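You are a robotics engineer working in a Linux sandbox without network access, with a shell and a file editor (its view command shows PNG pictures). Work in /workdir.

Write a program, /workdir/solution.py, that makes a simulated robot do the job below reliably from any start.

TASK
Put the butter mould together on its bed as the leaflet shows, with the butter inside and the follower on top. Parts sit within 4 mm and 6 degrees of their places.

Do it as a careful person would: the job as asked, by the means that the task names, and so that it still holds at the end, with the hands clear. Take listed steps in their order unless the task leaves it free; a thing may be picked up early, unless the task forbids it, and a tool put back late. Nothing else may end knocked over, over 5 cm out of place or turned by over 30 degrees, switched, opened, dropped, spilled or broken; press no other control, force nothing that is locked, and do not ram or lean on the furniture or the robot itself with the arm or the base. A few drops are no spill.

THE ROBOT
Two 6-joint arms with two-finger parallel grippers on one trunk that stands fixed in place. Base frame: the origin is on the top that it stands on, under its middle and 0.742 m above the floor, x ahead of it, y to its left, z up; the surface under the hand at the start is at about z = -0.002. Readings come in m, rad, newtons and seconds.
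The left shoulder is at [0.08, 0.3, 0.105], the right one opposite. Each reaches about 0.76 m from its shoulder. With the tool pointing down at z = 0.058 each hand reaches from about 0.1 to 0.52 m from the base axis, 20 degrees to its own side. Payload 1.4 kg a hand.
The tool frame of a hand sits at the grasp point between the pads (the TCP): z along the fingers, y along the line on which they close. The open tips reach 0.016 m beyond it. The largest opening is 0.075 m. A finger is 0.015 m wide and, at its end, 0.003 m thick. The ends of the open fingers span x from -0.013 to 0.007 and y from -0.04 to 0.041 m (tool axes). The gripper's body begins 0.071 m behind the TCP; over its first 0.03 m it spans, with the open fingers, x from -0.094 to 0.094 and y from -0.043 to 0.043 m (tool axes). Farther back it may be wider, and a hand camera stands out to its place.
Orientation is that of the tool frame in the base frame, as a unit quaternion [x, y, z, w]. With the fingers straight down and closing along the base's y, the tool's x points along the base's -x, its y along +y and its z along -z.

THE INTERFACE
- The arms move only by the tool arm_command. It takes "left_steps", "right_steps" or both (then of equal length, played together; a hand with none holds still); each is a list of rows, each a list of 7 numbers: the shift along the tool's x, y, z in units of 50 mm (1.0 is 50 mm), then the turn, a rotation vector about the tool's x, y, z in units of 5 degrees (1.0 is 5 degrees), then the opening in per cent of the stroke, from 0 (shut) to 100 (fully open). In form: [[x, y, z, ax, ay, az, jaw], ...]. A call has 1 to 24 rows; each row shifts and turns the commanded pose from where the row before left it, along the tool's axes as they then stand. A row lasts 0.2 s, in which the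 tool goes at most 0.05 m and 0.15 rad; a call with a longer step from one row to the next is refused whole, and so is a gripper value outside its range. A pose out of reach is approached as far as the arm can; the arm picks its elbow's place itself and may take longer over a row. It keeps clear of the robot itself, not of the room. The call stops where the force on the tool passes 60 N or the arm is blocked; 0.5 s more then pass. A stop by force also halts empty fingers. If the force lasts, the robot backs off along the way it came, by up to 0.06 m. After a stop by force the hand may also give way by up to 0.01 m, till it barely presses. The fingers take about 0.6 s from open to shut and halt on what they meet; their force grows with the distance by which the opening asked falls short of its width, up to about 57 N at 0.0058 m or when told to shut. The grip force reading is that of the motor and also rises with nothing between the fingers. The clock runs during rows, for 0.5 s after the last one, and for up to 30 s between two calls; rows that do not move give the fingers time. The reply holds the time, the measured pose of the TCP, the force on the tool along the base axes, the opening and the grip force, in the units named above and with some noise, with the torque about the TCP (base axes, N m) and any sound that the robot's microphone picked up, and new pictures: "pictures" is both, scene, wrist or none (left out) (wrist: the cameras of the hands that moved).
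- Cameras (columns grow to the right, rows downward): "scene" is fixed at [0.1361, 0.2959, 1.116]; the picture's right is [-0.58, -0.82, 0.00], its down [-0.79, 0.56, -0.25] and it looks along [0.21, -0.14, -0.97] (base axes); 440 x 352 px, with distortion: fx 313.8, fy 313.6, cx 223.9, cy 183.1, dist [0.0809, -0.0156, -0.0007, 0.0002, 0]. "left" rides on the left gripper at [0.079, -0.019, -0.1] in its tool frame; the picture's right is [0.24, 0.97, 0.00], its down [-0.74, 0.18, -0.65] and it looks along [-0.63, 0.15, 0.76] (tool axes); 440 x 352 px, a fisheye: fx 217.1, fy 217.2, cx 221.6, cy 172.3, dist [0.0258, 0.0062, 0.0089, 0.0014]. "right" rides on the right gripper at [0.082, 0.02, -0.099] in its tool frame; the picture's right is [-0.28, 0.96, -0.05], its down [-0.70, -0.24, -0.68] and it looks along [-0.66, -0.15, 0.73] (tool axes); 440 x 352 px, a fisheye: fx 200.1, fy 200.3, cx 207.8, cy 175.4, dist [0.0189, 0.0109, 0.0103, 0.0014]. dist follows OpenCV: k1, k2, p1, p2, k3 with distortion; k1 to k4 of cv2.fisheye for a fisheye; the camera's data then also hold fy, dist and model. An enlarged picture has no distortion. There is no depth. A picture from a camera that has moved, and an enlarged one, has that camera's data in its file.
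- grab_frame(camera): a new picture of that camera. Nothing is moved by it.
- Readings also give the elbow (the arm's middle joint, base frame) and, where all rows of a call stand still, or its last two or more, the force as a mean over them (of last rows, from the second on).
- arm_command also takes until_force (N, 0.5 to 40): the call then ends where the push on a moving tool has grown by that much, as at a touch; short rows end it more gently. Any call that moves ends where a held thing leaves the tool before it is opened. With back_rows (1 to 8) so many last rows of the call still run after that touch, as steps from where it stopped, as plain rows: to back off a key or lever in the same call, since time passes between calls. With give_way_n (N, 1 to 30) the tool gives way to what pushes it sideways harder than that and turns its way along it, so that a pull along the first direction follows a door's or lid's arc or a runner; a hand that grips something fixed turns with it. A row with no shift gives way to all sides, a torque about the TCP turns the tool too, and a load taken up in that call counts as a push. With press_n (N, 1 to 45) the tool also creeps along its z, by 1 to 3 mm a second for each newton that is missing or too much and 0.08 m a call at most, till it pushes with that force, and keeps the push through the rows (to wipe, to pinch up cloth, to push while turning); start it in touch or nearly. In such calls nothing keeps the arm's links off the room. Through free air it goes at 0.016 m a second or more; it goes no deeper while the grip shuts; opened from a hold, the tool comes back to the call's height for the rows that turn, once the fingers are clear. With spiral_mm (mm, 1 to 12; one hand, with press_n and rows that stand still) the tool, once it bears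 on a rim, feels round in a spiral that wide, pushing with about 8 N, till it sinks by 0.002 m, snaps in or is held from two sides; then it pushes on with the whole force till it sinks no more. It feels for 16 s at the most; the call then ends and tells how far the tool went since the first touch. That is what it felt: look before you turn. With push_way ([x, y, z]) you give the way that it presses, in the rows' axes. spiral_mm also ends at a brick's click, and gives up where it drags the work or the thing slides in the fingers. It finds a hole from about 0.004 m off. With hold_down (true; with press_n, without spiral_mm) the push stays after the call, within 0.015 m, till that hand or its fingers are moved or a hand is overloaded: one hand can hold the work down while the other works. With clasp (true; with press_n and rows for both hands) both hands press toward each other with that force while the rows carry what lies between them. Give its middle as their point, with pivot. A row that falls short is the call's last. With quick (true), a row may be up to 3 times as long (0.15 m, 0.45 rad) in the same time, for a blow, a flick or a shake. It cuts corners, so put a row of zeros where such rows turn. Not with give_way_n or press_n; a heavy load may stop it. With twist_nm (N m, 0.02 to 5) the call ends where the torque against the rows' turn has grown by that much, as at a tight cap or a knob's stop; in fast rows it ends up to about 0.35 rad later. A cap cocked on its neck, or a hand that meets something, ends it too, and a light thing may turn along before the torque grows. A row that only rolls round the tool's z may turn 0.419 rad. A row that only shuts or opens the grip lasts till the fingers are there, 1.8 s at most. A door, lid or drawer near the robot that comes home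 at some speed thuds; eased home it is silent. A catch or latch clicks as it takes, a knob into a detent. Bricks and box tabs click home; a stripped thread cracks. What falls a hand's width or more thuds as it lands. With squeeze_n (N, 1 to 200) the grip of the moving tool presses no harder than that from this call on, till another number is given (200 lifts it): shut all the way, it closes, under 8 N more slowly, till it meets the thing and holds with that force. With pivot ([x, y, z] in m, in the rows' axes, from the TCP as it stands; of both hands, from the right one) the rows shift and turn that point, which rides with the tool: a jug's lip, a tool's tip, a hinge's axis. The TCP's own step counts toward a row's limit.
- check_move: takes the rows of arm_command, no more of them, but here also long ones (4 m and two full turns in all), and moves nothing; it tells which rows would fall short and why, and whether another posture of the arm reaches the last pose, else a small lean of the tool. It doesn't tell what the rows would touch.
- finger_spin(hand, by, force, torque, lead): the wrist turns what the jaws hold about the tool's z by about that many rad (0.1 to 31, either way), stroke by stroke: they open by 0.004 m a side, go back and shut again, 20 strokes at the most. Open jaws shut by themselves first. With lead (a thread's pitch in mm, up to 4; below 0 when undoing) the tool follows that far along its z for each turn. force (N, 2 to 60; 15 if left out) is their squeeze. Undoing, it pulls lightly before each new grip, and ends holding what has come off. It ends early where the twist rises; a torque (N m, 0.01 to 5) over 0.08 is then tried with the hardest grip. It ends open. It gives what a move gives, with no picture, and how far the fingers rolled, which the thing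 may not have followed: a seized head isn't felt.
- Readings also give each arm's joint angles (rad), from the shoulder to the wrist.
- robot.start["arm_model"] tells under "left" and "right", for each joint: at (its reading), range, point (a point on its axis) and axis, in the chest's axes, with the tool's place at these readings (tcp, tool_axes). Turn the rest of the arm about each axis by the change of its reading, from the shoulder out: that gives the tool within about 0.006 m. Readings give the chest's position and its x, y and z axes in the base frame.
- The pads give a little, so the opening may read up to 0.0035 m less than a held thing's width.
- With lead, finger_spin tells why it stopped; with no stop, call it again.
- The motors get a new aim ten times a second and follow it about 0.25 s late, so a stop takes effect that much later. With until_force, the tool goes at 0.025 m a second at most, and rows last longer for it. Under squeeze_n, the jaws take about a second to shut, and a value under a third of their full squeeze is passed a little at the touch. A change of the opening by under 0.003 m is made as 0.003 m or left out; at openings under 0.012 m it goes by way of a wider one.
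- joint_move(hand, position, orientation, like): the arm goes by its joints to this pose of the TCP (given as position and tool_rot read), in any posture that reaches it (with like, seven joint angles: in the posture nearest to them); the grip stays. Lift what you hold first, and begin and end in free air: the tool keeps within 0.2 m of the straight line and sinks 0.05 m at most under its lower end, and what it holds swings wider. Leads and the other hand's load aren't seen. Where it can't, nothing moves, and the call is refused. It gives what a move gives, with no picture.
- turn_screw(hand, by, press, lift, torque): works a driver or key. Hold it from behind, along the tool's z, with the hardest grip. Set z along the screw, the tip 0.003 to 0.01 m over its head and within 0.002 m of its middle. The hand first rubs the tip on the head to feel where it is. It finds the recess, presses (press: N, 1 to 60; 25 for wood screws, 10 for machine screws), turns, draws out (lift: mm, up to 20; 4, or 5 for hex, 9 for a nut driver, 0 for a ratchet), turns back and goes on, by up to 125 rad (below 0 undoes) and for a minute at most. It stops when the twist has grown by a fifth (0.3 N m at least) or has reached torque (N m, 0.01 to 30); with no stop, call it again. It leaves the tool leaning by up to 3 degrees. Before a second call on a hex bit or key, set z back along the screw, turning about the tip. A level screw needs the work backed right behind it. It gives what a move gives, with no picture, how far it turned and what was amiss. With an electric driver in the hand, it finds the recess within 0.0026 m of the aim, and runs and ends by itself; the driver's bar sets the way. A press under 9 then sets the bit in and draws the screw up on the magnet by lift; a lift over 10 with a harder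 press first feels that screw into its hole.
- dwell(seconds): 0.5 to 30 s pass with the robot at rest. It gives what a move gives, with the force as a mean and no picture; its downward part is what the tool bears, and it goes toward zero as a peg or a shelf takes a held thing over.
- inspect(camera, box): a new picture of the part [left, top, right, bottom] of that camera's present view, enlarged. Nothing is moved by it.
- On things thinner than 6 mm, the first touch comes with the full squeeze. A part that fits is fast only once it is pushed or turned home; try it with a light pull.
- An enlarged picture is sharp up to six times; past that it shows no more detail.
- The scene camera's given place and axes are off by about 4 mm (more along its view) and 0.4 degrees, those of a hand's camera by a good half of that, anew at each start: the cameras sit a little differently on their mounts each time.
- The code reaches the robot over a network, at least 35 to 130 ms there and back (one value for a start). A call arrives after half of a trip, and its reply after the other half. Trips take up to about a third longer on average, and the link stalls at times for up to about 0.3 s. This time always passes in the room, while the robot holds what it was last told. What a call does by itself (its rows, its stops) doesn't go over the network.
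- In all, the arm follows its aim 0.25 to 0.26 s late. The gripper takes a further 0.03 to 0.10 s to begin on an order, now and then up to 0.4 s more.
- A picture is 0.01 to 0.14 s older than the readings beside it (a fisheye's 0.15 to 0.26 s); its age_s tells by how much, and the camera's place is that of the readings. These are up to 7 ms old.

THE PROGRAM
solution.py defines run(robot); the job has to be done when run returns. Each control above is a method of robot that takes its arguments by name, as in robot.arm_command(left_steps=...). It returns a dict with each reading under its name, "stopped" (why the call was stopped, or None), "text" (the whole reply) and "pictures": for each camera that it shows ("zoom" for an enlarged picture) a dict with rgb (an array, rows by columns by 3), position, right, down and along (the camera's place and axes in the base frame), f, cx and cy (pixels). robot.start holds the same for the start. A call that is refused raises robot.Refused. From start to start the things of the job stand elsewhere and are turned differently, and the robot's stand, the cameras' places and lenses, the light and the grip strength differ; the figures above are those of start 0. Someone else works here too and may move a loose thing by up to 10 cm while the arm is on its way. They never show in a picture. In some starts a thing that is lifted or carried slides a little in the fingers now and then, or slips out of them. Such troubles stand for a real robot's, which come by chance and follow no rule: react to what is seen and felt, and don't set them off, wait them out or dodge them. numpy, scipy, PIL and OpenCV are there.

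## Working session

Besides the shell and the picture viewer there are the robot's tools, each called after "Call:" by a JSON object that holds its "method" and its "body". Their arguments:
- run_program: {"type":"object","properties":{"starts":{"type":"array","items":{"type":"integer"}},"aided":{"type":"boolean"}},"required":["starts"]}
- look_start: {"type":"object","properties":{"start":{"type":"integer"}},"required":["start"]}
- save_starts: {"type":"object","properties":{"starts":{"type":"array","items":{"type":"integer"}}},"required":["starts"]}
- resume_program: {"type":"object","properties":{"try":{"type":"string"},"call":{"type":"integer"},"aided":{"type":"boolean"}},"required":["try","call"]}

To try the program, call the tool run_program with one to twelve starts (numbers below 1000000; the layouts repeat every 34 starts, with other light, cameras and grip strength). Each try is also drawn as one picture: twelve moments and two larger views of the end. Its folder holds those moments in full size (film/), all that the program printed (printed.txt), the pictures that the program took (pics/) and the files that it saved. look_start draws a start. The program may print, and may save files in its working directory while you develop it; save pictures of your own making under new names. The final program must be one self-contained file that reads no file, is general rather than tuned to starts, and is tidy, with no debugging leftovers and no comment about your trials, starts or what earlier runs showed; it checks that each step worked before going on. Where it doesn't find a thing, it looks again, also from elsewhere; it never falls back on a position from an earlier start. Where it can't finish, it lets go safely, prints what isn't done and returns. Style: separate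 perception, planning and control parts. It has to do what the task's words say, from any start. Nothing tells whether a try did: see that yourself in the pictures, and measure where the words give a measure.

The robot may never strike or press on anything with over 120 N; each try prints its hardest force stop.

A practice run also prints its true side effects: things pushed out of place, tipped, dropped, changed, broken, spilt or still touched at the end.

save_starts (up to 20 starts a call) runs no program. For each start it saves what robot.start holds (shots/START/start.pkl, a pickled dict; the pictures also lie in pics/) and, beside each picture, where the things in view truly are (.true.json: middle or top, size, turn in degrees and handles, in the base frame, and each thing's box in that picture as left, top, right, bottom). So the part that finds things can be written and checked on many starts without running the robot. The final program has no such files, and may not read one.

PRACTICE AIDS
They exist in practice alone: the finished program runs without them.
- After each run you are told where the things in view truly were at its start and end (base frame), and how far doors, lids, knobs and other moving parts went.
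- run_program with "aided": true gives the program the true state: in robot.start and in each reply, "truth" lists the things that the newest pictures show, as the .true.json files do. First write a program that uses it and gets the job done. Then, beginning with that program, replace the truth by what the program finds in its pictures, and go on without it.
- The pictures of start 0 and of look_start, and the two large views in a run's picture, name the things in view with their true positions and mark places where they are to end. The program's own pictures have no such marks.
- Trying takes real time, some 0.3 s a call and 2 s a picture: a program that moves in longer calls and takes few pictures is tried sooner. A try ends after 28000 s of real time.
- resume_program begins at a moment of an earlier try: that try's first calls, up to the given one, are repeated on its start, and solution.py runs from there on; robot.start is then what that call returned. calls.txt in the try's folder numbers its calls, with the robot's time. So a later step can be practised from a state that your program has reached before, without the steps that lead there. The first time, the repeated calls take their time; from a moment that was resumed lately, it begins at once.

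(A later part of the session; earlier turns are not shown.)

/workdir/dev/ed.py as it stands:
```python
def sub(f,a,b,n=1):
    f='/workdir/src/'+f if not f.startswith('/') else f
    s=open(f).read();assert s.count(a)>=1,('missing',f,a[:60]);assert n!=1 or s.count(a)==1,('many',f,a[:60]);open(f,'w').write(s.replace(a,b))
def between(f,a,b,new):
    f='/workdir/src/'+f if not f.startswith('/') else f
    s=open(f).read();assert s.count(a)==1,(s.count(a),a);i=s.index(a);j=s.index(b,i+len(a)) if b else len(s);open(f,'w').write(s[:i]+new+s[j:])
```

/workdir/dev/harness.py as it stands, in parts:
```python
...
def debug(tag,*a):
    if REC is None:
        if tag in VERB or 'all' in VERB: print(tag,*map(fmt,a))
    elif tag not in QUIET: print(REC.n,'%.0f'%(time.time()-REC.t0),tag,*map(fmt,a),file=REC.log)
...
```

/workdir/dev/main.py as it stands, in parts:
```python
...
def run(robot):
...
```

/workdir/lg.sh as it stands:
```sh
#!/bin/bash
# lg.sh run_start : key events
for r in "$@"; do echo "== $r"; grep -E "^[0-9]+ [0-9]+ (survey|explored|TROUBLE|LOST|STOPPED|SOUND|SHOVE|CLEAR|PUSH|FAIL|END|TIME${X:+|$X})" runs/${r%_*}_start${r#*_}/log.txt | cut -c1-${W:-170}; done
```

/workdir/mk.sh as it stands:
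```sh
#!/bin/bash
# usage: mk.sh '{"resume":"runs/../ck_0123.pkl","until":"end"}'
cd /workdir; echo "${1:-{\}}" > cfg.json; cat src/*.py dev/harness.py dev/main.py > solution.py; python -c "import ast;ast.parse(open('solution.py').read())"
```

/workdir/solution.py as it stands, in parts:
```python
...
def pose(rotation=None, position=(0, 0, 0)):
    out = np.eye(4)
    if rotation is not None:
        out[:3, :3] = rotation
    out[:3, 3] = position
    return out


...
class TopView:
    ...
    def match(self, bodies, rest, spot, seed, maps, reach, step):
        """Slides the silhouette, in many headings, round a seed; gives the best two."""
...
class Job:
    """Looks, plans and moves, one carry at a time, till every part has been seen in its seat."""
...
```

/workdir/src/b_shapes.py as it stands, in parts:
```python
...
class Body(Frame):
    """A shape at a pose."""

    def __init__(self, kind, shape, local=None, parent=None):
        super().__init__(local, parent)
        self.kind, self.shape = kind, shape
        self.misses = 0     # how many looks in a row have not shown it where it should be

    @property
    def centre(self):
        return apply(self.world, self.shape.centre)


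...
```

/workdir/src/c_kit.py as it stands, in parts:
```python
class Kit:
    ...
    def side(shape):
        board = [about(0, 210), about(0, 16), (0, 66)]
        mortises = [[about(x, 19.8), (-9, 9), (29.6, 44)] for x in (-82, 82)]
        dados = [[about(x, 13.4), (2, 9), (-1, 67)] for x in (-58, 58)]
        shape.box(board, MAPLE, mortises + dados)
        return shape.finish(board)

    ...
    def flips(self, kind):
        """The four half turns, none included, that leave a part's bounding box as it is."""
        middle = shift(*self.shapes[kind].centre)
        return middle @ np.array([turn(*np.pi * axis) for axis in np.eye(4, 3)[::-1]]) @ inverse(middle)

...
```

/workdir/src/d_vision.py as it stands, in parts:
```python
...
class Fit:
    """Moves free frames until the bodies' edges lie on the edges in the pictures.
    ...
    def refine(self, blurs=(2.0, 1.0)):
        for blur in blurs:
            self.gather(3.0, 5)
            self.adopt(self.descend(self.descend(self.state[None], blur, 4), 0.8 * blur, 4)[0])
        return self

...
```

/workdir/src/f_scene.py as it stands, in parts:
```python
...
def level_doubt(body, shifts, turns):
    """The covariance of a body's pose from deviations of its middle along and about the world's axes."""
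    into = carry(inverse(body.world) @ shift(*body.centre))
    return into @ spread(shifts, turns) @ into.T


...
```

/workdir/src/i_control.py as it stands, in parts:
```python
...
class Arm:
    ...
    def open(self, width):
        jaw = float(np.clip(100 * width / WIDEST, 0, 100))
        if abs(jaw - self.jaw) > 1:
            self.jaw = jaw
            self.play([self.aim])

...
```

```bash
cd /workdir && cat src/j_job.py; cat dev/harness.py dev/main.py
```

```text
# ======================================================================================
# The job
# ======================================================================================

class Hands:
    """What the two arms do together: look at things, and take, place and push them."""

    OVERVIEW = dict(right=[(0.2, -0.1, 1.3, 1.45, 0, 0), (0.45, -0.2, 1.25, 1.4, -0.55, 1.5)],
                    left=[(0.5, -0.1, 1.3, 1.45, 0, 0), (1.2, -0.25, 1.6, 1.4, 0.6, -1.85)])
    MORE_VIEWS = [("left", (-0.35, -0.1, 1.4, 1.4, 0.7, -1.15)), ("left", (0.5, -0.1, 1.4, 1.4, 0.6, -1.5)),
                  ("right", (0.9, -0.1, 1.35, 1.4, -0.6, 1.3)), ("left", (0.0, -0.2, 1.3, 1.2, 0.0, 0.0))]

    def __init__(self, robot):
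        self.limbs = {hand: Limb(hand, robot.start) for hand in HANDS}
        self.arms = {limb: Arm(robot, limb, self.limbs) for limb in self.limbs.values()}
        self.cameras = Cameras(robot, self.limbs)
        self.scene = Scene(self.cameras)
        self.mould = Mould(self.scene)

    def other(self, limb):
        return next(other for other in self.arms if other is not limb)

    def room(self, limb):
        other = self.other(limb)
        return Room(self.scene, limb, limb.held, Room(self.scene, other).bulk([other.posture], other.stance.opening, other.cargo))

    def travel(self, limb, posture):
        debug("travel", limb.hand, posture)
        self.arms[limb].travel(self.room(limb).path(posture, limb.stance.opening, limb.cargo), 0.8 if limb.held else 1.0)

    # ---- looking ----

    def survey(self):
        """The first look round, from high postures that are safe before anything is known."""
        scene, cameras = self.scene, self.cameras
        for hand, postures in self.OVERVIEW.items():
            self.arms[self.limbs[hand]].visit(postures)
            cameras.measure_mount(hand)
        points = area(scene.WORK_MIDDLE, scene.WORK_RADIUS, scene.level)
        pictures = [cameras.mosaic(name, points) for name in cameras.lenses]
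        for hand, posture in self.MORE_VIEWS:
            self.arms[self.limbs[hand]].visit([posture])
            pictures.append(cameras.mosaic(hand, points))
            debug_save("survey", (scene, pictures), None)
            scene.survey(pictures)
            debug("survey", scene.missing(), scene.kit.scale)
            if scene.holder and scene.of_kind("leaflet"):
                break
            pictures = pictures[-2:] + [cameras.mosaic("scene", points)]

    def explore(self):
        """Looks for what is missing, closely, where the table has not been seen well."""
        points, weights = self.scene.blind_spots()
        free = [limb for limb in self.arms if not limb.held]
        for limb in sorted(free, key=lambda limb: norm(points - limb.kin.foot) @ weights):
            posture, quality = self.room(limb).lookout(points, weights, 0.27, other_eye=self.cameras.fixed.local[:3, 3], inertia=0)
            weights = weights * (1 - 0.8 * quality)
            with contextlib.suppress(Trouble):
                self.post(limb, posture)
        around = np.concatenate([points + step for step in 0.04 * np.vstack([np.eye(3), -np.eye(3)[:2]])])
        pictures = [self.cameras.mosaic(name, around) for name in ["scene"] + [limb.hand for limb in free]]
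        debug_save("survey", (self.scene, pictures), self.scene.kit)
        self.scene.survey(pictures)
        debug("explored", self.scene.missing())

    def post(self, limb, posture):
        """Takes an empty hand to a posture from which it is to look."""
        if norm(posture - limb.posture) > 0.01:
            self.travel(limb, posture)
        self.arms[limb].open(WIDEST)

    def watch(self, leg, postures, points):
        """Sends the idle arm out of the way, to where its camera sees the points."""
        idle, stance = self.other(leg.limb), self.other(leg.limb).stance
        taken = Room(self.scene, leg.limb).bulk(postures + [leg.limb.posture], WIDEST)
        self.post(idle, self.room(idle).lookout(points, np.ones(len(points)), 0.33, taken, self.cameras.fixed.local[:3, 3])[0])
        if idle.stance is not stance:
            self.scene.register(self.cameras.whole(idle.hand))

    def locate(self, part, limb, site=None, shifts=4, turns=3):
        doubt = level_doubt(part, (shifts, shifts, shifts / 2), turns)
        if part is limb.held:
            into = carry(inverse(part.local) @ inverse(PAD))
            askew = np.arccos(np.abs(part.local[1, :3]).max()) / DEG * (part.kind not in ("pin", "follower"))
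            doubt = into @ spread((shifts, 0.7, shifts), (1 + askew / 2, 2 * turns, 1.5 + askew / 4)) @ into.T
        if not self.scene.locate(part, limb, doubt, site):
            raise Trouble("the %s is not where it was" % part.kind)

    def examine(self, parts):
        """Looks at some parts from the best places that the hands can take; gives those that were not seen."""
        points = np.concatenate([apply(part.world, part.shape.corners[::5]) for part in parts])
        points = points[points[:, 2] >= np.median(points[:, 2])] + 0.004 * UP
        limbs = sorted(self.arms, key=lambda limb: norm(points.mean(0) - limb.kin.foot))
        for limb in limbs:
            with contextlib.suppress(Trouble):
                self.post(limb, self.room(limb).lookout(points, np.ones(len(points)), 0.24, None, self.cameras.fixed.local[:3, 3], 0)[0])
        return [part for part in parts if not any(self.scene.locate(part, limb, level_doubt(part, shifts, 0.7 * shifts))
                                                  for limb, shifts in zip(limbs, (2.5, 5)))]

    # ---- handling ----

    def fetch(self, leg):
        """Picks a part up; False if it lies so far from where it was thought to that a new plan is needed."""
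        part, limb, arm = leg.part, leg.limb, self.arms[leg.limb]
        before = part.local
        self.watch(leg, leg.postures(leg.spot.track) + leg.postures(self.mould.way_out(part)), apply(leg.spot.track[1], dots(part.shape)))
        self.travel(limb, limb.kin.solve(part.local @ leg.grip @ shift(z=-APPROACH)))
        arm.open(max(limb.stance.opening, leg.width + 0.022))
        self.locate(part, limb)
        if norm(twist_between(before, part.local) * (1, 1, 1, 0.05, 0.05, 0.05 * (part.kind != "pin"))) > 0.012:
            return False
        tool, room = part.local @ leg.grip, Room(self.scene, limb, part)
        openings = np.minimum(leg.width + 2 * np.array([0.011, 0.007, FINGER_GAP]), WIDEST)
        arm.open(max(openings, key=lambda opening: min(room.clearance(limb.kin.solve(tool)[None], opening)[0][0], 0.004)))
        arm.glide(tool @ shift(z=-0.028), 2 * MM)
        self.locate(part, limb, shifts=2, turns=2)
        arm.glide(part.local @ leg.grip, 1.2 * MM)
        if norm(arm.miss()[:3]) > 8 * MM:
            raise Trouble("the fingers do not get round the %s" % part.kind)
        if norm(arm.miss()[:3]) > 2 * MM:
            arm.relax()
        if part.kind in ("side", "end") and 0.8 < abs(leg.grip[1, 1]) < 0.995:
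            self.square_up(leg)
        arm.shut(5 if part.kind == "butter" else 200)
        if not -11 * MM < limb.stance.opening - leg.width < 3 * MM or limb.stance.opening < 3 * MM:
            raise Trouble("the fingers missed the %s" % part.kind)
        lift = self.mould.way_out(part)
        limb.take(part)
        arm.glide(lift[0] @ inverse(lift[1]) @ limb.tool, 5 * MM)
        self.locate(part, limb)
        return True

    def square_up(self, leg):
        """Leans a board over on its foot till it is square to fingers that have come at it askew."""
        arm, part, closing = self.arms[leg.limb], leg.part, leg.grip[:3, 1]
        leaning, tips = part.local @ turn(x=np.arctan(closing[2] / closing[1])), apply(leg.grip, (0, 0, 0.01))
        arm.open(leg.width + 2 * MM)
        arm.glide(shift(*(apply(leaning, tips) - apply(part.local, tips))) @ part.local @ leg.grip @ shift(z=0.006), 2 * MM)
        part.local = leaning

    def deliver(self, leg):
        """Leads the held part along its track and lets it go there."""
        part, limb, arm, track = leg.part, leg.limb, self.arms[leg.limb], leg.spot.track
        self.watch(leg, leg.postures(track), apply(track[1], dots(part.shape)))
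        if self.mould.entered(part)[0] is None:
            self.travel(limb, limb.kin.solve(track[0] @ inverse(part.local)))
        for _ in range(2):
            self.locate(part, limb, track[-1])
            arm.glide(track[0] @ inverse(part.local), 2 * MM)
            arm.glide(track[1] @ inverse(part.local), 1.2 * MM)
            self.locate(part, limb, track[-1], 1.5, 1)
            arm.glide(track[1] @ inverse(part.local), 0.8 * MM)
            arm.rebase()
            through = all(arm.ease(where @ inverse(part.local)) for where in track[2:])
            arm.relax()
            self.scene.locate(part, limb, level_doubt(part, 1.5, 1.5))
            away, angle = self.mould.offset(part, track[-1])
            debug("placed", part.kind, through, away / MM, angle / DEG)
            if norm(away) < (6 if len(track) == 3 else 4 if through else 2.5) * MM and angle < 6 * DEG:
                return self.release(limb)
            arm.glide(shift(*(track[0] - track[-1])[:3, 3]) @ track[-1] @ inverse(part.local))
        raise Trouble("the %s does not go in" % part.kind)

    def release(self, limb):
        arm, part = self.arms[limb], limb.held
        limb.let_go()
        arm.open(limb.stance.opening + 2 * FINGER_GAP + 2 * MM)
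        arm.glide(limb.tool @ shift(z=-APPROACH))
        seat = self.mould.entered(part)[0]
        if seat is not None and part.kind != "bar":
            part.local = min(seat @ self.scene.kit.symmetries(part.kind), key=lambda where: norm(twist_between(where, part.local)))
        self.locate(part, limb, shifts=3, turns=2)
        debug("released", part.kind, [(self.mould.offset(part, seat)[0] / MM, self.mould.offset(part, seat)[1] / DEG) for seat in [seat] if seat is not None])

    def push(self, leg):
        """Pushes a part along a track with shut fingers."""
        part, limb, arm, track = leg.part, leg.limb, self.arms[leg.limb], leg.spot.track
        run_up = inverse(track[0]) @ part.local
        self.watch(leg, leg.postures(track) + leg.postures(track[:2]), apply(track[-1], dots(part.shape)))
        arm.shut(200)
        self.travel(limb, limb.kin.solve(track[0] @ leg.grip @ shift(z=-APPROACH)))
        self.locate(part, limb)
        if norm(twist_between(track[0] @ run_up, part.local)[:3]) > 6 * MM:
            return
        arm.glide(track[0] @ leg.grip, 1.5 * MM)
        all(arm.ease(where @ leg.grip) for where in track[2:])
        arm.relax()
        part.local = limb.tool @ inverse(leg.grip) @ blend(np.eye(4), run_up, -0.3)
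        arm.glide(limb.tool @ inverse(leg.grip) @ inverse(run_up) @ leg.grip)
        arm.glide(limb.tool @ shift(z=-APPROACH))
        self.locate(part, limb)
        debug("pushed", md(twist_between(track[-1], part.local)))

    def back_off(self, limb):
        """Frees a hand from where a step broke off."""
        arm, part = self.arms[limb], limb.held
        arm.relax()
        if part and not limb.still_holds():
            limb.let_go()
            self.scene.lose(part)
        elif part:
            lift = self.mould.way_out(part)
            if gaps_between(self.room(limb).bodies, apply(limb.tool, limb.cargo)).min() < 0.01 or part.centre[2] < 0.05:
                arm.glide(lift[0] @ inverse(lift[1]) @ limb.tool)
            self.locate(part, limb, shifts=8, turns=10)
        else:
            gap = self.room(limb).clearance(limb.posture[None], limb.stance.opening)[0][0]
            if gap < 0.01:
                arm.open(limb.stance.opening + 2 * FINGER_GAP * (arm.jaw == 0))
                arm.glide(limb.tool @ shift(z=-APPROACH))


class Job:
    """Looks, plans and moves, one carry at a time, till every part has been seen in its seat."""

    MOST_STEPS, MOST_SETBACKS, MOST_LOOKS = 90, 8, 8

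    def __init__(self, robot):
        self.hands = Hands(robot)
        self.scene, self.mould, self.planner = self.hands.scene, self.hands.mould, Planner(self.hands.scene)
        self.part, self.goals = None, []        # what is being handled, and where it is to go
        self.block_place = None                 # where the pin holder belongs, if it had to be moved
        self.looks, self.pushes, self.checked = 4, {}, False

    def run(self):
        try:
            self.hands.survey()
            for _ in range(self.MOST_STEPS) if self.scene.bed else ():
                if not self.attempt():
                    break
        except Trouble as trouble:
            print("Stopped: %s." % trouble)
        finally:
            self.finish()

    def attempt(self):
        """Does one step, or recovers from it; False when there is no more to do."""
        try:
            return self.step()
        except Trouble as trouble:
            debug("TROUBLE", trouble)
            self.planner.whim += 1
            self.recover()
            if self.planner.whim > self.MOST_SETBACKS:
                raise trouble
            return True

    def recover(self):
        for limb in self.hands.arms:
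            with contextlib.suppress(Trouble):
                self.hands.back_off(limb)
        if self.part in self.scene.bodies and not self.part.parent:
            self.check_on(self.part)
        self.looks = 3 * bool(self.scene.lost)

    def check_on(self, body):
        if self.hands.examine([body]):
            self.scene.lose(body)
            self.looks = 3

    def step(self):
        if self.part and self.part.parent:
            return self.bring()
        self.part = None
        strays = [body for body in self.scene.bodies if body.misses > 1 and body.kind in Kit.MASSES]
        kind = next((kind for kind in self.mould.undone() if not self.past_mending(kind)), None)
        if strays and kind:
            self.check_on(strays[0])
        elif self.scene.missing() and (self.looks > 0 or kind and not self.waiting(kind)):
            if self.looks <= -self.MOST_LOOKS:
                return False
            self.looks -= 1
            self.hands.explore()
        elif kind:
            self.checked = False
            self.advance(kind)
        elif self.block_place is not None and self.scene.of_kind("block"):
            goals = [from_above(self.block_place)]
            if self.carry(self.planner.carry(self.scene.of_kind("block")[0], goals, True), goals):
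                self.block_place = None
        elif not self.checked:
            self.checked = True
            self.hands.examine([part for part in self.scene.bodies if part.kind != "butter" and self.mould.entered(part)[0] is not None])
        else:
            return False
        return True

    def waiting(self, kind):
        return [part for part in self.scene.of_kind(kind) if not self.mould.sits(part)]

    def past_mending(self, kind):
        """Tells whether parts are built in by later ones and have already been pushed in vain."""
        order = list(self.scene.kit.seats())
        later = [part for other in order[order.index(kind) + 1:] for part in self.scene.of_kind(other)]
        return any(map(self.mould.sits, later)) and all(self.pushes.get(part, 0) >= 2 for part in self.waiting(kind))

    def advance(self, kind):
        """Does one step toward filling the seats of one kind."""
        mould, planner, parts = self.mould, self.planner, self.waiting(kind)
        for part in parts:
            seat, out = mould.entered(part)
            if seat is not None and self.pushes.get(part, 0) < 2 and (kind != "bar" or out < 37 * self.scene.kit.mm):
                self.part, self.pushes[part] = part, self.pushes.get(part, 0) + 1
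                leg = planner.push_home(part)
                if leg:
                    debug("PUSH", kind, out / MM, leg.limb.hand, leg.cost)
                    return self.hands.push(leg)
        leg = planner.cheapest([planner.carry(part, mould.ways_in(part)) for part in parts])
        cost = leg.cost if leg else np.inf
        for part in parts if cost > planner.DEAR else ():
            shove = planner.shove(part, cost)
            if shove:
                debug("SHOVE", kind, cost, shove.cost, shove.limb.hand, part.world, shove.spot.track[-1])
                self.part = part
                return self.hands.push(shove)
            clearing = planner.clearing(part, mould.ways_in(part), cost)
            if clearing:
                debug("CLEAR", kind, cost, clearing[0].part.kind)
                if clearing[0].part.kind == "block" and self.block_place is None:
                    self.block_place = clearing[0].part.local
                return self.carry(*clearing)
        self.part = parts[0]
        return self.carry(leg, leg and mould.ways_in(leg.part))

    def carry(self, leg, goals):
        if not leg:
            raise Trouble("the hands cannot get at what comes next")
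        debug("LEG", leg.part.kind, leg.limb.hand, leg.cost, leg.grip, leg.part.world, leg.spot.track[-1])
        self.part, self.goals = leg.part, goals
        return self.hands.fetch(leg) and self.bring()

    def bring(self):
        """Takes the held part toward its goals; where that keeps failing, it is set down for a new grip."""
        leg = None if self.planner.whim % 3 == 2 and self.mould.entered(self.part)[0] is None else self.planner.carry(self.part, self.goals)
        leg = leg or self.set_down()
        debug("BRING", leg.cost, leg.grip, leg.spot.track[-1])
        self.pushes.pop(self.part, None)
        self.hands.deliver(leg)
        if self.mould.entered(self.part)[0] is not None:
            self.planner.whim = 0
        return True

    def set_down(self):
        for rest in (self.scene.kit.rests(self.part.kind)[0], None):
            leg = self.planner.carry(self.part, self.planner.free_spots(self.part, rest=rest), True)
            if leg:
                return leg
        raise Trouble("there is no place to set the %s down" % self.part.kind)

    def finish(self):
        """Leaves the hands empty and clear, and tells what is not done."""
        for limb in self.hands.arms if self.scene.bed else ():
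            with contextlib.suppress(Trouble):
                if limb.held:
                    self.hands.deliver(self.set_down())
                self.hands.back_off(limb)
        undone = self.mould.undone() if self.scene.bed else list(self.scene.kit.seats())
        print("Not in place: %s." % ", ".join(undone) if undone else "The mould is put together.")

# ---------------- dev harness ----------------
import glob, pickle, time, os, json, io, traceback, zlib
np.set_printoptions(precision=2,suppress=True,linewidth=200)
_KITS={}
class _P(pickle.Pickler):
    def persistent_id(s,o):
        if isinstance(o,type) and globals().get(o.__name__) is o and o.__name__ not in('Rotation','ConvexHull'): return ('cls',o.__name__)
        if isinstance(o,Rec): return ('robot',)
        if s.kit is not None:
            if o is s.kit: return ('kit',float(o.scale))
            if isinstance(o,Shape):
                for k,v in s.kit.shapes.items():
                    if v is o: return ('shape',float(s.kit.scale),k)
    def reducer_override(s,o):
        if isinstance(o,Picture):
            d={k:v for k,v in o.__dict__.items() if k!='smooth'}
            return (_PicMaker,(),d)
        return NotImplemented
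class _PicMaker:
    def __setstate__(s,d):
        s.__dict__.update(d);s.smooth=cv2.GaussianBlur(s.rgb.astype(np.float32),(0,0),0.7);s.__class__=Picture
class _U(pickle.Unpickler):
    def persistent_load(s,p):
        if p[0]=='cls': return globals()[p[1]]
        if p[0]=='robot': return REC
        if p[1] not in _KITS: _KITS[p[1]]=Kit(p[1])
        return _KITS[p[1]] if p[0]=='kit' else _KITS[p[1]].shapes[p[2]]
def save(path,o,kit=None):
    b=io.BytesIO();p=_P(b);p.kit=kit;p.dump(o);open(path,'wb').write(zlib.compress(b.getvalue(),1))
def restore(path):
    return _U(io.BytesIO(zlib.decompress(open(path,'rb').read()))).load()
class Rec:
    def __init__(s,robot,n=0):
        s.r=robot;s.start=robot.start;s.Refused=robot.Refused;s.n=n;s.t=robot.start.get('time',0);s.t0=time.time();s.log=open('log.txt','w',buffering=1);s.truths=[(0,robot.start.get('truth'))];s.k=0;s.wait=0
    def __getattr__(s,name):
        f=getattr(s.r,name)
        def call(**k):
            t=time.time();r=f(**k);s.n+=1;s.wait+=time.time()-t;s.t=r.get('time',s.t);s.last=r
            if r.get('truth'): s.truths.append((s.n,r['truth']))
            if r.get('stopped'): debug('STOPPED',r['stopped'])
            for key in r:
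                if 'sound' in key and r[key]: debug('SOUND',r[key])
            return r
        return call
REC=None;VERB=[];QUIET={'ev','seek','leaf','top'}
def fmt(x):
    if isinstance(x,(float,np.floating)): return '%.2f'%x
    if isinstance(x,np.ndarray) and x.shape==(4,4): return '<%s>'%' '.join('%.1f'%v for v in [*x[:3,3]/MM,*rotvec(x)/DEG])
    if isinstance(x,(np.ndarray,tuple,list)): return '['+' '.join(fmt(v) for v in x)+']'
    return str(x)
def md(t): return np.asarray(t)/np.array([MM]*3+[DEG]*3)
def debug(tag,*a):
    if REC is None:
        if tag in VERB or 'all' in VERB: print(tag,*map(fmt,a))
    elif tag not in QUIET: print(REC.n,'%.0f'%(time.time()-REC.t0),tag,*map(fmt,a),file=REC.log)
def debug_save(tag,o,kit):
    if REC is not None: save('%s_%04d.pkl'%(tag,REC.n),o,kit)
def report(job):
    S=job.scene;o=[]
    for p in S.bodies:
        seat,out=job.mould.entered(p)
        if seat is not None: a,g=job.mould.offset(p,seat);o.append('%s %.1f/%.1f'%(p.kind[:3],norm(a)/MM,g/DEG))
    debug('END',S.bed.local,S.kit.scale,*o)
def run(robot):
    global REC
    cfg=json.load(open('/workdir/cfg.json'))
    REC=robot=Rec(robot)
    try:
        if cfg.get('resume'):
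            job=restore(glob.glob('/workdir/'+cfg['resume'])[0]);REC.n=int(cfg['resume'][-8:-4])
        else:
            job=Job(robot);job.hands.survey()
        if cfg.get('hook'): exec(open('/workdir/dev/'+cfg['hook']).read(),dict(globals(),job=job,cfg=cfg))
        for _ in range(cfg.get('steps',job.MOST_STEPS)):
            debug_save('ck',job,job.scene.kit)
            if cfg.get('until')=='survey' and not (job.scene.missing() and job.looks>0): break
            if cfg.get('until','survey')!='survey' and cfg['until'] not in job.mould.undone(): break
            if not job.attempt(): break
    except Exception as e:
        debug('FAIL',traceback.format_exc());print(REC.n,repr(e))
    json.dump(REC.truths,open('truth.json','w'))
    job.finish();report(job)
    debug('TIME','real %.0f wait %.0f sim %.0f'%(time.time()-REC.t0,REC.wait,REC.t))
```

```bash
cd /workdir && cat dev/ed.py && python - <<'E'
exec(open('dev/ed.py').read())
between('src/f_scene.py','        first, options = side.local, []','        side.local = max(options, key=lambda option: option[0])[1]','''        first, options = side.local, []
        for flip in self.kit.flips("side"):
            side.local = first @ flip
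            support, count = Fit(pictures, [side], self.bodies, {side: level_doubt(side, 1, 0.5)}).refine().support()
            if not options or support > 0.35:
                options.append(((support - 0.2) * count * (0.95 if options else 1), side.local if options else first))
        debug("face", [option[0] for option in options])
''')
E
sed -n '/def face/,$p' src/f_scene.py; ls runs | tail -8; du -sh runs; df -h /workdir | tail -1
```

```text
def sub(f,a,b,n=1):
    f='/workdir/src/'+f if not f.startswith('/') else f
    s=open(f).read();assert s.count(a)>=1,('missing',f,a[:60]);assert n!=1 or s.count(a)==1,('many',f,a[:60]);open(f,'w').write(s.replace(a,b))
def between(f,a,b,new):
    f='/workdir/src/'+f if not f.startswith('/') else f
    s=open(f).read();assert s.count(a)==1,(s.count(a),a);i=s.index(a);j=s.index(b,i+len(a)) if b else len(s);open(f,'w').write(s[:i]+new+s[j:])
    def face(self, side, pictures):
        """Settles which way round a long side is; only its housings and mortises tell."""
        first, options = side.local, []
        for flip in self.kit.flips("side"):
            side.local = first @ flip
            support, count = Fit(pictures, [side], self.bodies, {side: level_doubt(side, 1, 0.5)}).refine().support()
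            options.append(((support - 0.2) * count + 8 * (not options), side.local))
        debug("face", [option[0] for option in options])
        side.local = max(options, key=lambda option: option[0])[1]
010_start133
010_start134
012_start131
013_start131
014_start131
017_start340
017_start364
017_start370
2.6G	runs
/dev/vda        252G  4.5G   77G   6% /Traceback (most recent call last):
  File "<stdin>", line 2, in <module>
  File "<string>", line 6, in between
FileNotFoundError: [Errno 2] No such file or directory: '/workdir/src/src/f_scene.py'
```

```bash
cd /workdir && python - <<'E'
exec(open('dev/ed.py').read())
sub('f_scene.py','''            options.append(((support - 0.2) * count + 8 * (not options), side.local))
''','''            if not options or support > 0.35:
                options.append(((support - 0.2) * count * (0.95 if options else 1), side.local if options else first))
''')
sub('b_shapes.py','''    """A shape at a pose."""

''','''    """A shape at a pose; misses counts the looks in a row that have not shown it where it should be."""

    misses = 0

''')
sub('b_shapes.py','''        self.misses = 0     # how many looks in a row have not shown it where it should be
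''','')
E
cat > build.py <<'E'
import glob,re,ast
text=''.join(open(f).read() for f in sorted(glob.glob('/workdir/src/*.py')))
out=[l for l in text.split('\n') if not re.match(r'\s*(if .*: )?debug(_save)?\(',l)]
text='\n'.join(out).rstrip()+'\n\n\ndef run(robot):\n    Job(robot).run()\n'
ast.parse(text);assert 'debug' not in text and 'REC' not in text
open('/workdir/solution.py','w').write(text);print(len(out),'lines')
E
python build.py && python -m pyflakes solution.py 2>&1 | head; cat dev/main.py; ./mk.sh '{"until":"end"}'; cat cfg.json
```

```text
2484 lines
python3.13: No module named pyflakes
def report(job):
    S=job.scene;o=[]
    for p in S.bodies:
        seat,out=job.mould.entered(p)
        if seat is not None: a,g=job.mould.offset(p,seat);o.append('%s %.1f/%.1f'%(p.kind[:3],norm(a)/MM,g/DEG))
    debug('END',S.bed.local,S.kit.scale,*o)
def run(robot):
    global REC
    cfg=json.load(open('/workdir/cfg.json'))
    REC=robot=Rec(robot)
    try:
        if cfg.get('resume'):
            job=restore(glob.glob('/workdir/'+cfg['resume'])[0]);REC.n=int(cfg['resume'][-8:-4])
        else:
            job=Job(robot);job.hands.survey()
        if cfg.get('hook'): exec(open('/workdir/dev/'+cfg['hook']).read(),dict(globals(),job=job,cfg=cfg))
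        for _ in range(cfg.get('steps',job.MOST_STEPS)):
            debug_save('ck',job,job.scene.kit)
            if cfg.get('until')=='survey' and not (job.scene.missing() and job.looks>0): break
            if cfg.get('until','survey')!='survey' and cfg['until'] not in job.mould.undone(): break
            if not job.attempt(): break
    except Exception as e:
        debug('FAIL',traceback.format_exc());print(REC.n,repr(e))
    json.dump(REC.truths,open('truth.json','w'))
    job.finish();report(job)
    debug('TIME','real %.0f wait %.0f sim %.0f'%(time.time()-REC.t0,REC.wait,REC.t))
{"until":"end"}
```

Call:
{"method": "run_program", "body": {"starts": [364,341,342,343,344,345,346,347,348], "aided": true}}

```text
start 364: the program ran to its end; ended at 340 s after 360 calls; force stops 0; side effects: none; picture: runs/018_start364/film.png
truly, at the start (base frame, m): long mould side middle [0.572, -0.258, 0.035], turned -83.0 degrees; short mould end middle [0.508, -0.214, 0.031], turned 97.0 degrees; tie bar middle [0.184, -0.17, 0.011], turned 97.0 degrees; brass pin middle [0.172, -0.425, 0.006], turned -161.0 degrees; long mould side middle [0.618, -0.252, 0.035], turned -83.0 degrees; short mould end middle [0.521, -0.316, 0.031], turned 97.0 degrees; tie bar middle [0.527, -0.521, 0.011], turned 142.0 degrees; brass pin middle [0.379, -0.421, 0.006], turned 30.0 degrees; butter pat middle [0.381, 0.151, 0.021], turned 60.0 degrees; knobbed follower middle [0.151, -0.056, 0.024], turned -119.0 degrees; pin holder middle [0.293, -0.434, 0.015], turned -79.0 degrees; butter mould leaflet middle [0.589, 0.181, 0.136], turned -87.0 degrees; marble slab middle [0.365, 0.01, 0.004], turned -96.0 degrees
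truly, at the end (base frame, m): long mould side middle [0.303, -0.221, 0.044], turned -80.0 degrees; short mould end middle [0.346, -0.268, 0.047], turned 10.0 degrees; tie bar middle [0.184, -0.17, 0.011], turned 97.0 degrees; brass pin middle [0.172, -0.425, 0.006], turned -161.0 degrees; long mould side middle [0.371, -0.209, 0.044], turned 100.0 degrees; short mould end middle [0.327, -0.161, 0.047], turned -170.0 degrees; tie bar middle [0.527, -0.521, 0.011], turned 142.0 degrees; brass pin middle [0.379, -0.421, 0.006], turned 30.0 degrees; butter pat middle [0.381, 0.151, 0.021], turned 60.0 degrees; knobbed follower middle [0.151, -0.056, 0.024], turned -119.0 degrees; pin holder middle [0.293, -0.434, 0.015], turned -79.0 degrees; board holder middle [0.561, -0.259, 0.008], turned -83.0 degrees; marble slab middle [0.365, 0.01, 0.004], turned -96.0 degrees
Not in place: bar, pin, butter, follower.

start 341: the program ran to its end; ended at 582 s after 685 calls; force stops 0; side effects: bm pins was pushed out of place; picture: runs/018_start341/film.png
truly, at the start (base frame, m): long mould side middle [0.572, 0.14, 0.036], turned -109.0 degrees; short mould end middle [0.529, 0.216, 0.032], turned 71.0 degrees; tie bar middle [0.146, 0.189, 0.009], turned 151.0 degrees; brass pin middle [0.488, 0.248, 0.004], turned 151.0 degrees; long mould side middle [0.622, 0.122, 0.036], turned -109.0 degrees; short mould end middle [0.491, 0.106, 0.032], turned 71.0 degrees; tie bar middle [0.396, -0.023, 0.009], turned 98.0 degrees; brass pin middle [0.286, -0.21, 0.004], turned 149.0 degrees; butter pat middle [0.481, 0.501, 0.029], turned -140.0 degrees; knobbed follower middle [0.294, 0.483, 0.024], turned 180.0 degrees; buttermilk jug middle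 [0.593, -0.369, 0.101], turned 83.0 degrees; marble slab middle [0.443, 0.465, 0.001], turned -118.0 degrees; board holder middle [0.566, 0.142, 0.006], turned -109.0 degrees; pin holder middle [0.216, 0.037, 0.013], turned -49.0 degrees; butter mould leaflet middle [0.709, 0.499, 0.127], turned -108.0 degrees
truly, at the end (base frame, m): long mould side middle [0.285, 0.217, 0.046], turned -99.0 degrees; short mould end middle [0.333, 0.27, 0.05], turned -9.0 degrees; tie bar middle [0.146, 0.189, 0.009], turned 151.0 degrees; brass pin middle [0.488, 0.248, 0.004], turned 151.0 degrees; long mould side middle [0.362, 0.204, 0.046], turned 81.0 degrees; short mould end middle [0.313, 0.15, 0.05], turned -9.0 degrees; tie bar middle [0.396, -0.023, 0.009], turned 98.0 degrees; brass pin middle [0.286, -0.21, 0.004], turned 149.0 degrees; butter pat middle [0.481, 0.501, 0.029], turned -140.0 degrees; knobbed follower middle [0.294, 0.483, 0.024], turned 180.0 degrees; board holder middle [0.561, 0.137, 0.006], turned -109.0 degrees; pin holder middle [0.083, 0.008, 0.013], turned -58.0 degrees; marble slab middle [0.443, 0.465, 0.001], turned -118.0 degrees
Not in place: bar, pin, butter, follower.

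start 342: the program ran to its end; ended at 1009 s after 1393 calls; force stops 0; side effects: none; picture: runs/018_start342/film.png
truly, at the start (base frame, m): long mould side middle [0.378, -0.191, 0.037], turned 174.0 degrees; short mould end middle [0.444, -0.131, 0.033], turned 171.0 degrees; tie bar middle [0.403, 0.258, 0.009], turned -137.0 degrees; brass pin middle [0.255, 0.202, 0.004], turned 169.0 degrees; long mould side middle [0.372, -0.244, 0.037], turned 174.0 degrees; short mould end middle [0.327, -0.118, 0.033], turned 172.0 degrees; tie bar middle [0.148, -0.039, 0.009], turned 179.0 degrees; brass pin middle [0.1, 0.003, 0.004], turned -3.0 degrees; butter pat middle [0.679, -0.047, 0.025], turned -175.0 degrees; knobbed follower middle [0.642, 0.185, 0.025], turned -9.0 degrees; board holder middle [0.379, -0.184, 0.006], turned 174.0 degrees; pin holder middle [0.209, 0.082, 0.02], turned 155.0 degrees; marble slab middle [0.696, 0.046, 0.0], turned 144.0 degrees; butter mould leaflet middle [0.821, -0.248, 0.127], turned -176.0 degrees
truly, at the end (base frame, m): long mould side middle [0.44, 0.103, 0.031], turned 178.0 degrees; short mould end middle [0.443, -0.132, 0.033], turned 171.0 degrees; tie bar middle [0.403, 0.258, 0.009], turned -137.0 degrees; brass pin middle [0.244, 0.203, 0.004], turned 140.0 degrees; long mould side middle [0.424, 0.012, 0.046], turned 3.0 degrees; short mould end middle [0.326, -0.118, 0.033], turned 172.0 degrees; tie bar middle [0.148, -0.039, 0.009], turned 179.0 degrees; brass pin middle [0.09, 0.005, 0.004], turned 24.0 degrees; butter pat middle [0.679, -0.047, 0.025], turned -175.0 degrees; knobbed follower middle [0.642, 0.185, 0.025], turned -9.0 degrees; pin holder middle [0.209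, 0.082, 0.02], turned 155.0 degrees; board holder middle [0.377, -0.185, 0.006], turned 173.0 degrees
Not in place: side, end, bar, pin, butter, follower.

start 343: the program ran to its end; ended at 3413 s after 3556 calls; force stops 0; side effects: bm side0 is still touched; picture: runs/018_start343/film.png
truly, at the start (base frame, m): long mould side middle [0.465, 0.093, 0.032], turned -98.0 degrees; short mould end middle [0.409, 0.159, 0.028], turned -98.0 degrees; tie bar middle [0.395, -0.252, 0.005], turned -83.0 degrees; brass pin middle [0.397, -0.158, -0.001], turned 79.0 degrees; long mould side middle [0.518, 0.086, 0.032], turned -98.0 degrees; short mould end middle [0.393, 0.044, 0.028], turned 82.0 degrees; tie bar middle [0.422, -0.079, 0.005], turned 75.0 degrees; brass pin middle [0.249, -0.069, -0.001], turned 73.0 degrees; butter pat middle [0.448, 0.305, 0.024], turned -100.0 degrees; knobbed follower middle [0.308, 0.368, 0.02], turned -72.0 degrees; marble slab middle [0.427, 0.369, -0.004], turned -100.0 degrees; buttermilk jug middle [0.542, -0.431, 0.097], turned 55.0 degrees; board holder middle [0.459, 0.094, 0.002], turned -98.0 degrees; butter mould leaflet middle [0.722, 0.387, 0.123], turned -99.0 degrees; pin holder middle [0.123, -0.028, 0.015], turned -104.0 degrees
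truly, at the end (base frame, m): long mould side middle [0.155, -0.159, 0.053], turned 12.0 degrees; short mould end middle [0.409, 0.159, 0.028], turned -98.0 degrees; tie bar middle [0.395, -0.252, 0.005], turned -83.0 degrees; brass pin middle [0.397, -0.158, -0.001], turned 79.0 degrees; long mould side middle [0.518, 0.086, 0.032], turned -98.0 degrees; short mould end middle [0.393, 0.044, 0.028], turned 82.0 degrees; tie bar middle [0.422, -0.079, 0.005], turned 75.0 degrees; brass pin middle [0.249, -0.068, -0.001], turned 74.0 degrees; butter pat middle [0.448, 0.305, 0.024], turned -100.0 degrees; knobbed follower middle [0.308, 0.368, 0.02], turned -72.0 degrees; pin holder middle [0.123, -0.028, 0.015], turned -104.0 degrees; board holder middle [0.459, 0.094, 0.002], turned -98.0 degrees
3554 Trouble('no free way for the right arm')
Not in place: side, end, bar, pin, butter, follower.

start 344: the program ran to its end; ended at 536 s after 609 calls; force stops 0; side effects: the hand isn't clear of bm end0; picture: runs/018_start344/film.png
truly, at the start (base frame, m): long mould side middle [0.474, 0.049, 0.034], turned -144.0 degrees; short mould end middle [0.482, 0.13, 0.03], turned 36.0 degrees; tie bar middle [0.284, 0.015, 0.009], turned 55.0 degrees; brass pin middle [0.184, 0.068, 0.004], turned 147.0 degrees; long mould side middle [0.503, 0.01, 0.034], turned -144.0 degrees; short mould end middle [0.394, 0.066, 0.03], turned 36.0 degrees; tie bar middle [0.295, -0.157, 0.009], turned -130.0 degrees; brass pin middle [0.133, 0.168, 0.004], turned 149.0 degrees; butter pat middle [0.35, 0.378, 0.019], turned -166.0 degrees; knobbed follower middle [0.502, 0.45, 0.023], turned -154.0 degrees; marble slab middle [0.563, 0.333, 0.001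], turned -79.0 degrees; board holder middle [0.471, 0.054, 0.006], turned -144.0 degrees; buttermilk jug middle [0.192, -0.477, 0.102], turned 106.0 degrees; pin holder middle [0.128, 0.09, 0.013], turned -138.0 degrees
truly, at the end (base frame, m): long mould side middle [0.31, 0.223, 0.043], turned -138.0 degrees; short mould end middle [0.291, 0.158, 0.047], turned -47.0 degrees; tie bar middle [0.284, 0.015, 0.009], turned 55.0 degrees; brass pin middle [0.192, 0.062, 0.004], turned -164.0 degrees; long mould side middle [0.359, 0.169, 0.043], turned 42.0 degrees; short mould end middle [0.376, 0.234, 0.047], turned -48.0 degrees; tie bar middle [0.295, -0.157, 0.009], turned -130.0 degrees; brass pin middle [0.133, 0.168, 0.004], turned 149.0 degrees; butter pat middle [0.35, 0.378, 0.019], turned -166.0 degrees; knobbed follower middle [0.502, 0.45, 0.023], turned -154.0 degrees; pin holder middle [0.128, 0.09, 0.013], turned -138.0 degrees; board holder middle [0.471, 0.054, 0.006], turned -144.0 degrees; marble slab middle [0.563, 0.333, 0.001], turned -79.0 degrees
Not in place: bar, pin, butter, follower.

start 345: the program ran to its end; ended at 410 s after 416 calls; force stops 0; side effects: none; picture: runs/018_start345/film.png
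truly, at the start (base frame, m): long mould side middle [0.5, -0.03, 0.03], turned -84.0 degrees; short mould end middle [0.431, 0.019, 0.025], turned 96.0 degrees; tie bar middle [0.477, -0.229, 0.003], turned 50.0 degrees; brass pin middle [0.162, -0.123, -0.002], turned -119.0 degrees; long mould side middle [0.551, -0.025, 0.03], turned -84.0 degrees; short mould end middle [0.443, -0.092, 0.025], turned 96.0 degrees; tie bar middle [0.406, -0.312, 0.003], turned -106.0 degrees; brass pin middle [0.191, -0.314, -0.002], turned 164.0 degrees; butter pat middle [0.233, 0.228, 0.014], turned -22.0 degrees; knobbed follower middle [0.14, 0.022, 0.018], turned 79.0 degrees; marble slab middle [0.387, 0.192, -0.005], turned -70.0 degrees; butter mould leaflet middle [0.633, 0.335, 0.113], turned -93.0 degrees; pin holder middle [0.151, -0.174, 0.007], turned -66.0 degrees; board holder middle [0.494, -0.03, 0.0], turned -84.0 degrees; buttermilk jug middle [0.707, -0.498, 0.096], turned 117.0 degrees
truly, at the end (base frame, m): long mould side middle [0.254, -0.038, 0.039], turned -87.0 degrees; short mould end middle [0.294, -0.095, 0.043], turned -177.0 degrees; tie bar middle [0.477, -0.229, 0.003], turned 50.0 degrees; brass pin middle [0.162, -0.123, -0.002], turned -119.0 degrees; long mould side middle [0.329, -0.035, 0.039], turned 93.0 degrees; short mould end middle [0.289, 0.022, 0.043], turned 3.0 degrees; tie bar middle [0.406, -0.312, 0.003], turned -106.0 degrees; brass pin middle [0.191, -0.314, -0.002], turned 164.0 degrees; butter pat middle [0.233, 0.228, 0.014], turned -22.0 degrees; knobbed follower middle [0.14, 0.022, 0.018], turned 79.0 degrees; pin holder middle [0.151, -0.174, 0.007], turned -66.0 degrees; board holder middle [0.493, -0.03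, 0.0], turned -84.0 degrees; marble slab middle [0.387, 0.192, -0.005], turned -70.0 degrees; buttermilk jug middle [0.707, -0.498, 0.096], turned 117.0 degrees
Not in place: bar, pin, butter, follower.

start 346: the program ran to its end; ended at 647 s after 589 calls; force stops 0; side effects: none; picture: runs/018_start346/film.png
truly, at the start (base frame, m): long mould side middle [0.528, -0.018, 0.035], turned -138.0 degrees; short mould end middle [0.528, 0.059, 0.031], turned 44.0 degrees; tie bar middle [0.32, -0.062, 0.011], turned -121.0 degrees; brass pin middle [0.428, 0.318, 0.006], turned -93.0 degrees; long mould side middle [0.559, -0.053, 0.035], turned -138.0 degrees; short mould end middle [0.451, -0.009, 0.031], turned 42.0 degrees; tie bar middle [0.22, 0.255, 0.011], turned 134.0 degrees; brass pin middle [0.113, 0.121, 0.006], turned 57.0 degrees; butter pat middle [0.58, 0.253, 0.027], turned 151.0 degrees; knobbed follower middle [0.345, 0.435, 0.024], turned -77.0 degrees; marble slab middle [0.537, 0.308, 0.004], turned -112.0 degrees; buttermilk jug middle [0.376, -0.496, 0.105], turned 65.0 degrees; board holder middle [0.524, -0.014, 0.008], turned -138.0 degrees; pin holder middle [0.055, 0.11, 0.015], turned -114.0 degrees; butter mould leaflet middle [0.811, 0.267, 0.136], turned -128.0 degrees
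truly, at the end (base frame, m): long mould side middle [0.298, 0.167, 0.044], turned -126.0 degrees; short mould end middle [0.357, 0.19, 0.047], turned -36.0 degrees; tie bar middle [0.32, -0.062, 0.011], turned -121.0 degrees; brass pin middle [0.428, 0.318, 0.006], turned -93.0 degrees; long mould side middle [0.354, 0.127, 0.044], turned 54.0 degrees; short mould end middle [0.155, 0.056, 0.005], turned -155.0 degrees; tie bar middle [0.22, 0.255, 0.011], turned 134.0 degrees; brass pin middle [0.113, 0.121, 0.006], turned 57.0 degrees; butter pat middle [0.58, 0.253, 0.027], turned 151.0 degrees; knobbed follower middle [0.345, 0.435, 0.024], turned -77.0 degrees; pin holder middle [0.055, 0.11, 0.015], turned -114.0 degrees; marble slab middle [0.537, 0.308, 0.004], turned -112.0 degrees; board holder middle [0.524, -0.013, 0.008], turned -137.0 degrees
587 Trouble('the hands cannot get at what comes next')
Not in place: end, bar, pin, butter, follower.

start 347: the program ran to its end; ended at 432 s after 514 calls; force stops 0; side effects: none; picture: runs/018_start347/film.png
truly, at the start (base frame, m): long mould side middle [0.511, -0.026, 0.031], turned -91.0 degrees; short mould end middle [0.453, 0.027, 0.027], turned 89.0 degrees; tie bar middle [0.154, 0.003, 0.006], turned 121.0 degrees; brass pin middle [0.511, -0.213, 0.002], turned -176.0 degrees; long mould side middle [0.558, -0.027, 0.031], turned -91.0 degrees; short mould end middle [0.451, -0.076, 0.027], turned 89.0 degrees; tie bar middle [0.406, -0.323, 0.006], turned -80.0 degrees; brass pin middle [0.343, -0.209, 0.002], turned -113.0 degrees; butter pat middle [0.365, 0.295, 0.021], turned 123.0 degrees; knobbed follower middle [0.181, 0.225, 0.02], turned -136.0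 degrees; marble slab middle [0.34, 0.186, -0.001], turned -151.0 degrees; butter mould leaflet middle [0.634, 0.324, 0.133], turned -93.0 degrees; pin holder middle [0.196, -0.21, 0.01], turned -98.0 degrees; board holder middle [0.505, -0.026, 0.003], turned -91.0 degrees; buttermilk jug middle [0.673, -0.546, 0.1], turned 147.0 degrees
truly, at the end (base frame, m): long mould side middle [0.266, -0.027, 0.039], turned -90.0 degrees; short mould end middle [0.301, -0.082, 0.043], turned -179.0 degrees; tie bar middle [0.154, 0.003, 0.006], turned 121.0 degrees; brass pin middle [0.511, -0.213, 0.002], turned -176.0 degrees; long mould side middle [0.336, -0.027, 0.039], turned 90.0 degrees; short mould end middle [0.3, 0.028, 0.043], turned 0.0 degrees; tie bar middle [0.406, -0.323, 0.006], turned -80.0 degrees; brass pin middle [0.343, -0.209, 0.002], turned -113.0 degrees; butter pat middle [0.365, 0.295, 0.021], turned 123.0 degrees; knobbed follower middle [0.181, 0.225, 0.02], turned -136.0 degrees; pin holder middle [0.196, -0.21, 0.01], turned -98.0 degrees; board holder middle [0.506, -0.026, 0.003], turned -91.0 degrees; marble slab middle [0.34, 0.186, -0.001], turned -151.0 degrees
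Not in place: bar, pin, butter, follower.

start 348: the program ran to its end; ended at 429 s after 476 calls; force stops 0; side effects: none; picture: runs/018_start348/film.png
truly, at the start (base frame, m): long mould side middle [0.451, -0.008, 0.03], turned -116.0 degrees; short mould end middle [0.421, 0.063, 0.026], turned 64.0 degrees; tie bar middle [0.108, -0.121, 0.005], turned 154.0 degrees; brass pin middle [0.375, 0.067, 0.0], turned -17.0 degrees; long mould side middle [0.493, -0.029, 0.03], turned -116.0 degrees; short mould end middle [0.376, -0.029, 0.026], turned -113.0 degrees; tie bar middle [0.331, -0.176, 0.005], turned 41.0 degrees; butter pat middle [0.475, 0.321, 0.024], turned -93.0 degrees; knobbed follower middle [0.245, 0.387, 0.019], turned 132.0 degrees; marble slab middle [0.472, 0.293, -0.002], turned -128.0 degrees; buttermilk jug middle [0.292, -0.525, 0.099], turned 74.0 degrees; board holder middle [0.446, -0.006, 0.002], turned -116.0 degrees; butter mould leaflet middle [0.755, 0.341, 0.127], turned -126.0 degrees; pin holder middle [0.107, 0.064, 0.009], turned -149.0 degrees
truly, at the end (base frame, m): long mould side middle [0.244, 0.181, 0.038], turned -127.0 degrees; short mould end middle [0.239, 0.117, 0.042], turned 143.0 degrees; tie bar middle [0.108, -0.121, 0.005], turned 154.0 degrees; brass pin middle [0.375, 0.067, 0.0], turned -17.0 degrees; long mould side middle [0.3, 0.139, 0.038], turned 53.0 degrees; short mould end middle [0.306, 0.203, 0.042], turned -37.0 degrees; tie bar middle [0.331, -0.176, 0.005], turned 41.0 degrees; brass pin middle [0.177, -0.014, 0.001], turned 127.0 degrees; butter pat middle [0.475, 0.321, 0.024], turned -93.0 degrees; knobbed follower middle [0.245, 0.387, 0.019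], turned 132.0 degrees; pin holder middle [0.107, 0.064, 0.009], turned -149.0 degrees; board holder middle [0.446, -0.006, 0.002], turned -116.0 degrees; marble slab middle [0.472, 0.293, -0.002], turned -128.0 degrees
Not in place: bar, pin, butter, follower.
```

```bash
cd /workdir && W=150 ./lg.sh 018_364 018_341 018_344 018_345 018_346 018_347 018_348
```

```text
== 018_364
43 143 survey [pin pin] 0.94
72 200 explored [pin]
97 251 explored []
360 604 END <341.8 -214.0 17.0 0.0 0.0 -79.9> 0.94 sid 0.6/0.2 sid 0.6/0.4 end 0.7/0.2 end 0.7/0.7
360 604 TIME real 604 wait 401 sim 340
== 018_341
43 155 survey [pin] 1.06
72 209 explored [pin]
102 255 explored [pin]
134 298 explored [pin]
165 335 explored []
368 614 LOST block <219.2 35.7 13.2 -0.7 -1.3 130.7>
400 635 explored []
685 996 END <326.5 208.3 19.6 -0.0 -0.0 -99.2> 1.06 sid 0.7/0.2 sid 0.4/0.3 end 0.7/0.2 end 1.4/0.8
685 996 TIME real 996 wait 721 sim 582
== 018_344
43 157 survey [pin pin] 0.99
75 218 explored [pin pin]
106 267 explored [pin]
137 305 explored [pin]
165 346 explored [pin]
266 470 TROUBLE the side does not go in
609 912 END <341.9 196.8 18.3 -0.0 -0.0 -138.0> 0.99 sid 0.7/0.3 sid 0.5/0.6 end 0.9/0.4 end 0.8/0.3
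609 912 TIME real 912 wait 636 sim 536
== 018_345
43 139 survey [] 1.01
416 665 END <286.7 -36.8 17.1 0.0 0.0 -87.6> 1.01 sid 0.8/0.1 sid 0.6/0.1 end 1.4/0.3 end 0.8/0.6
416 665 TIME real 665 wait 483 sim 410
== 018_346
43 146 survey [pin] 0.94
75 193 explored [pin]
100 236 explored [pin]
125 272 explored [pin]
154 313 explored [pin]
439 679 STOPPED stopped in row 1 (right hand): the held thing left the tool; the commanded pose is now the measured one
439 679 TROUBLE stopped in row 1 (right hand): the held thing left the tool; the commanded pose is now the measured one
441 680 LOST end <148.8 28.3 46.8 1.5 -1.3 -0.8>
466 709 explored [pin]
494 739 explored [pin]
526 769 explored []
526 803 TROUBLE the hands cannot get at what comes next
534 865 TROUBLE the hands cannot get at what comes next
542 925 TROUBLE the hands cannot get at what comes next
549 983 TROUBLE the hands cannot get at what comes next
556 1014 TROUBLE the hands cannot get at what comes next
563 1033 TROUBLE the hands cannot get at what comes next
571 1052 TROUBLE the hands cannot get at what comes next
579 1071 TROUBLE the hands cannot get at what comes next
587 1082 FAIL Traceback (most recent call last):
589 1083 END <331.3 148.9 17.0 -0.0 -0.0 -126.2> 0.94 sid 0.5/0.5 sid 0.2/0.4 end 1.3/1.9
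589 1083 TIME real 1083 wait 653 sim 647
== 018_347
43 155 survey [pin] 0.95
72 200 explored [pin]
103 239 explored [pin]
134 278 explored [pin]
163 318 explored [pin]
514 750 END <302.0 -28.8 13.6 0.0 0.0 -89.8> 0.95 sid 0.6/0.3 sid 0.6/0.5 end 1.3/0.6 end 0.3/0.7
514 750 TIME real 750 wait 505 sim 432
== 018_348
38 159 survey [pin] 0.93
64 213 explored [pin]
90 255 explored [pin]
116 300 explored [pin]
141 346 explored [pin]
476 780 END <274.0 164.3 15.9 -0.0 -0.0 -126.6> 0.93 sid 0.8/0.2 sid 0.6/0.2 end 1.6/1.4 end 2.0/1.5
476 780 TIME real 780 wait 513 sim 429
```

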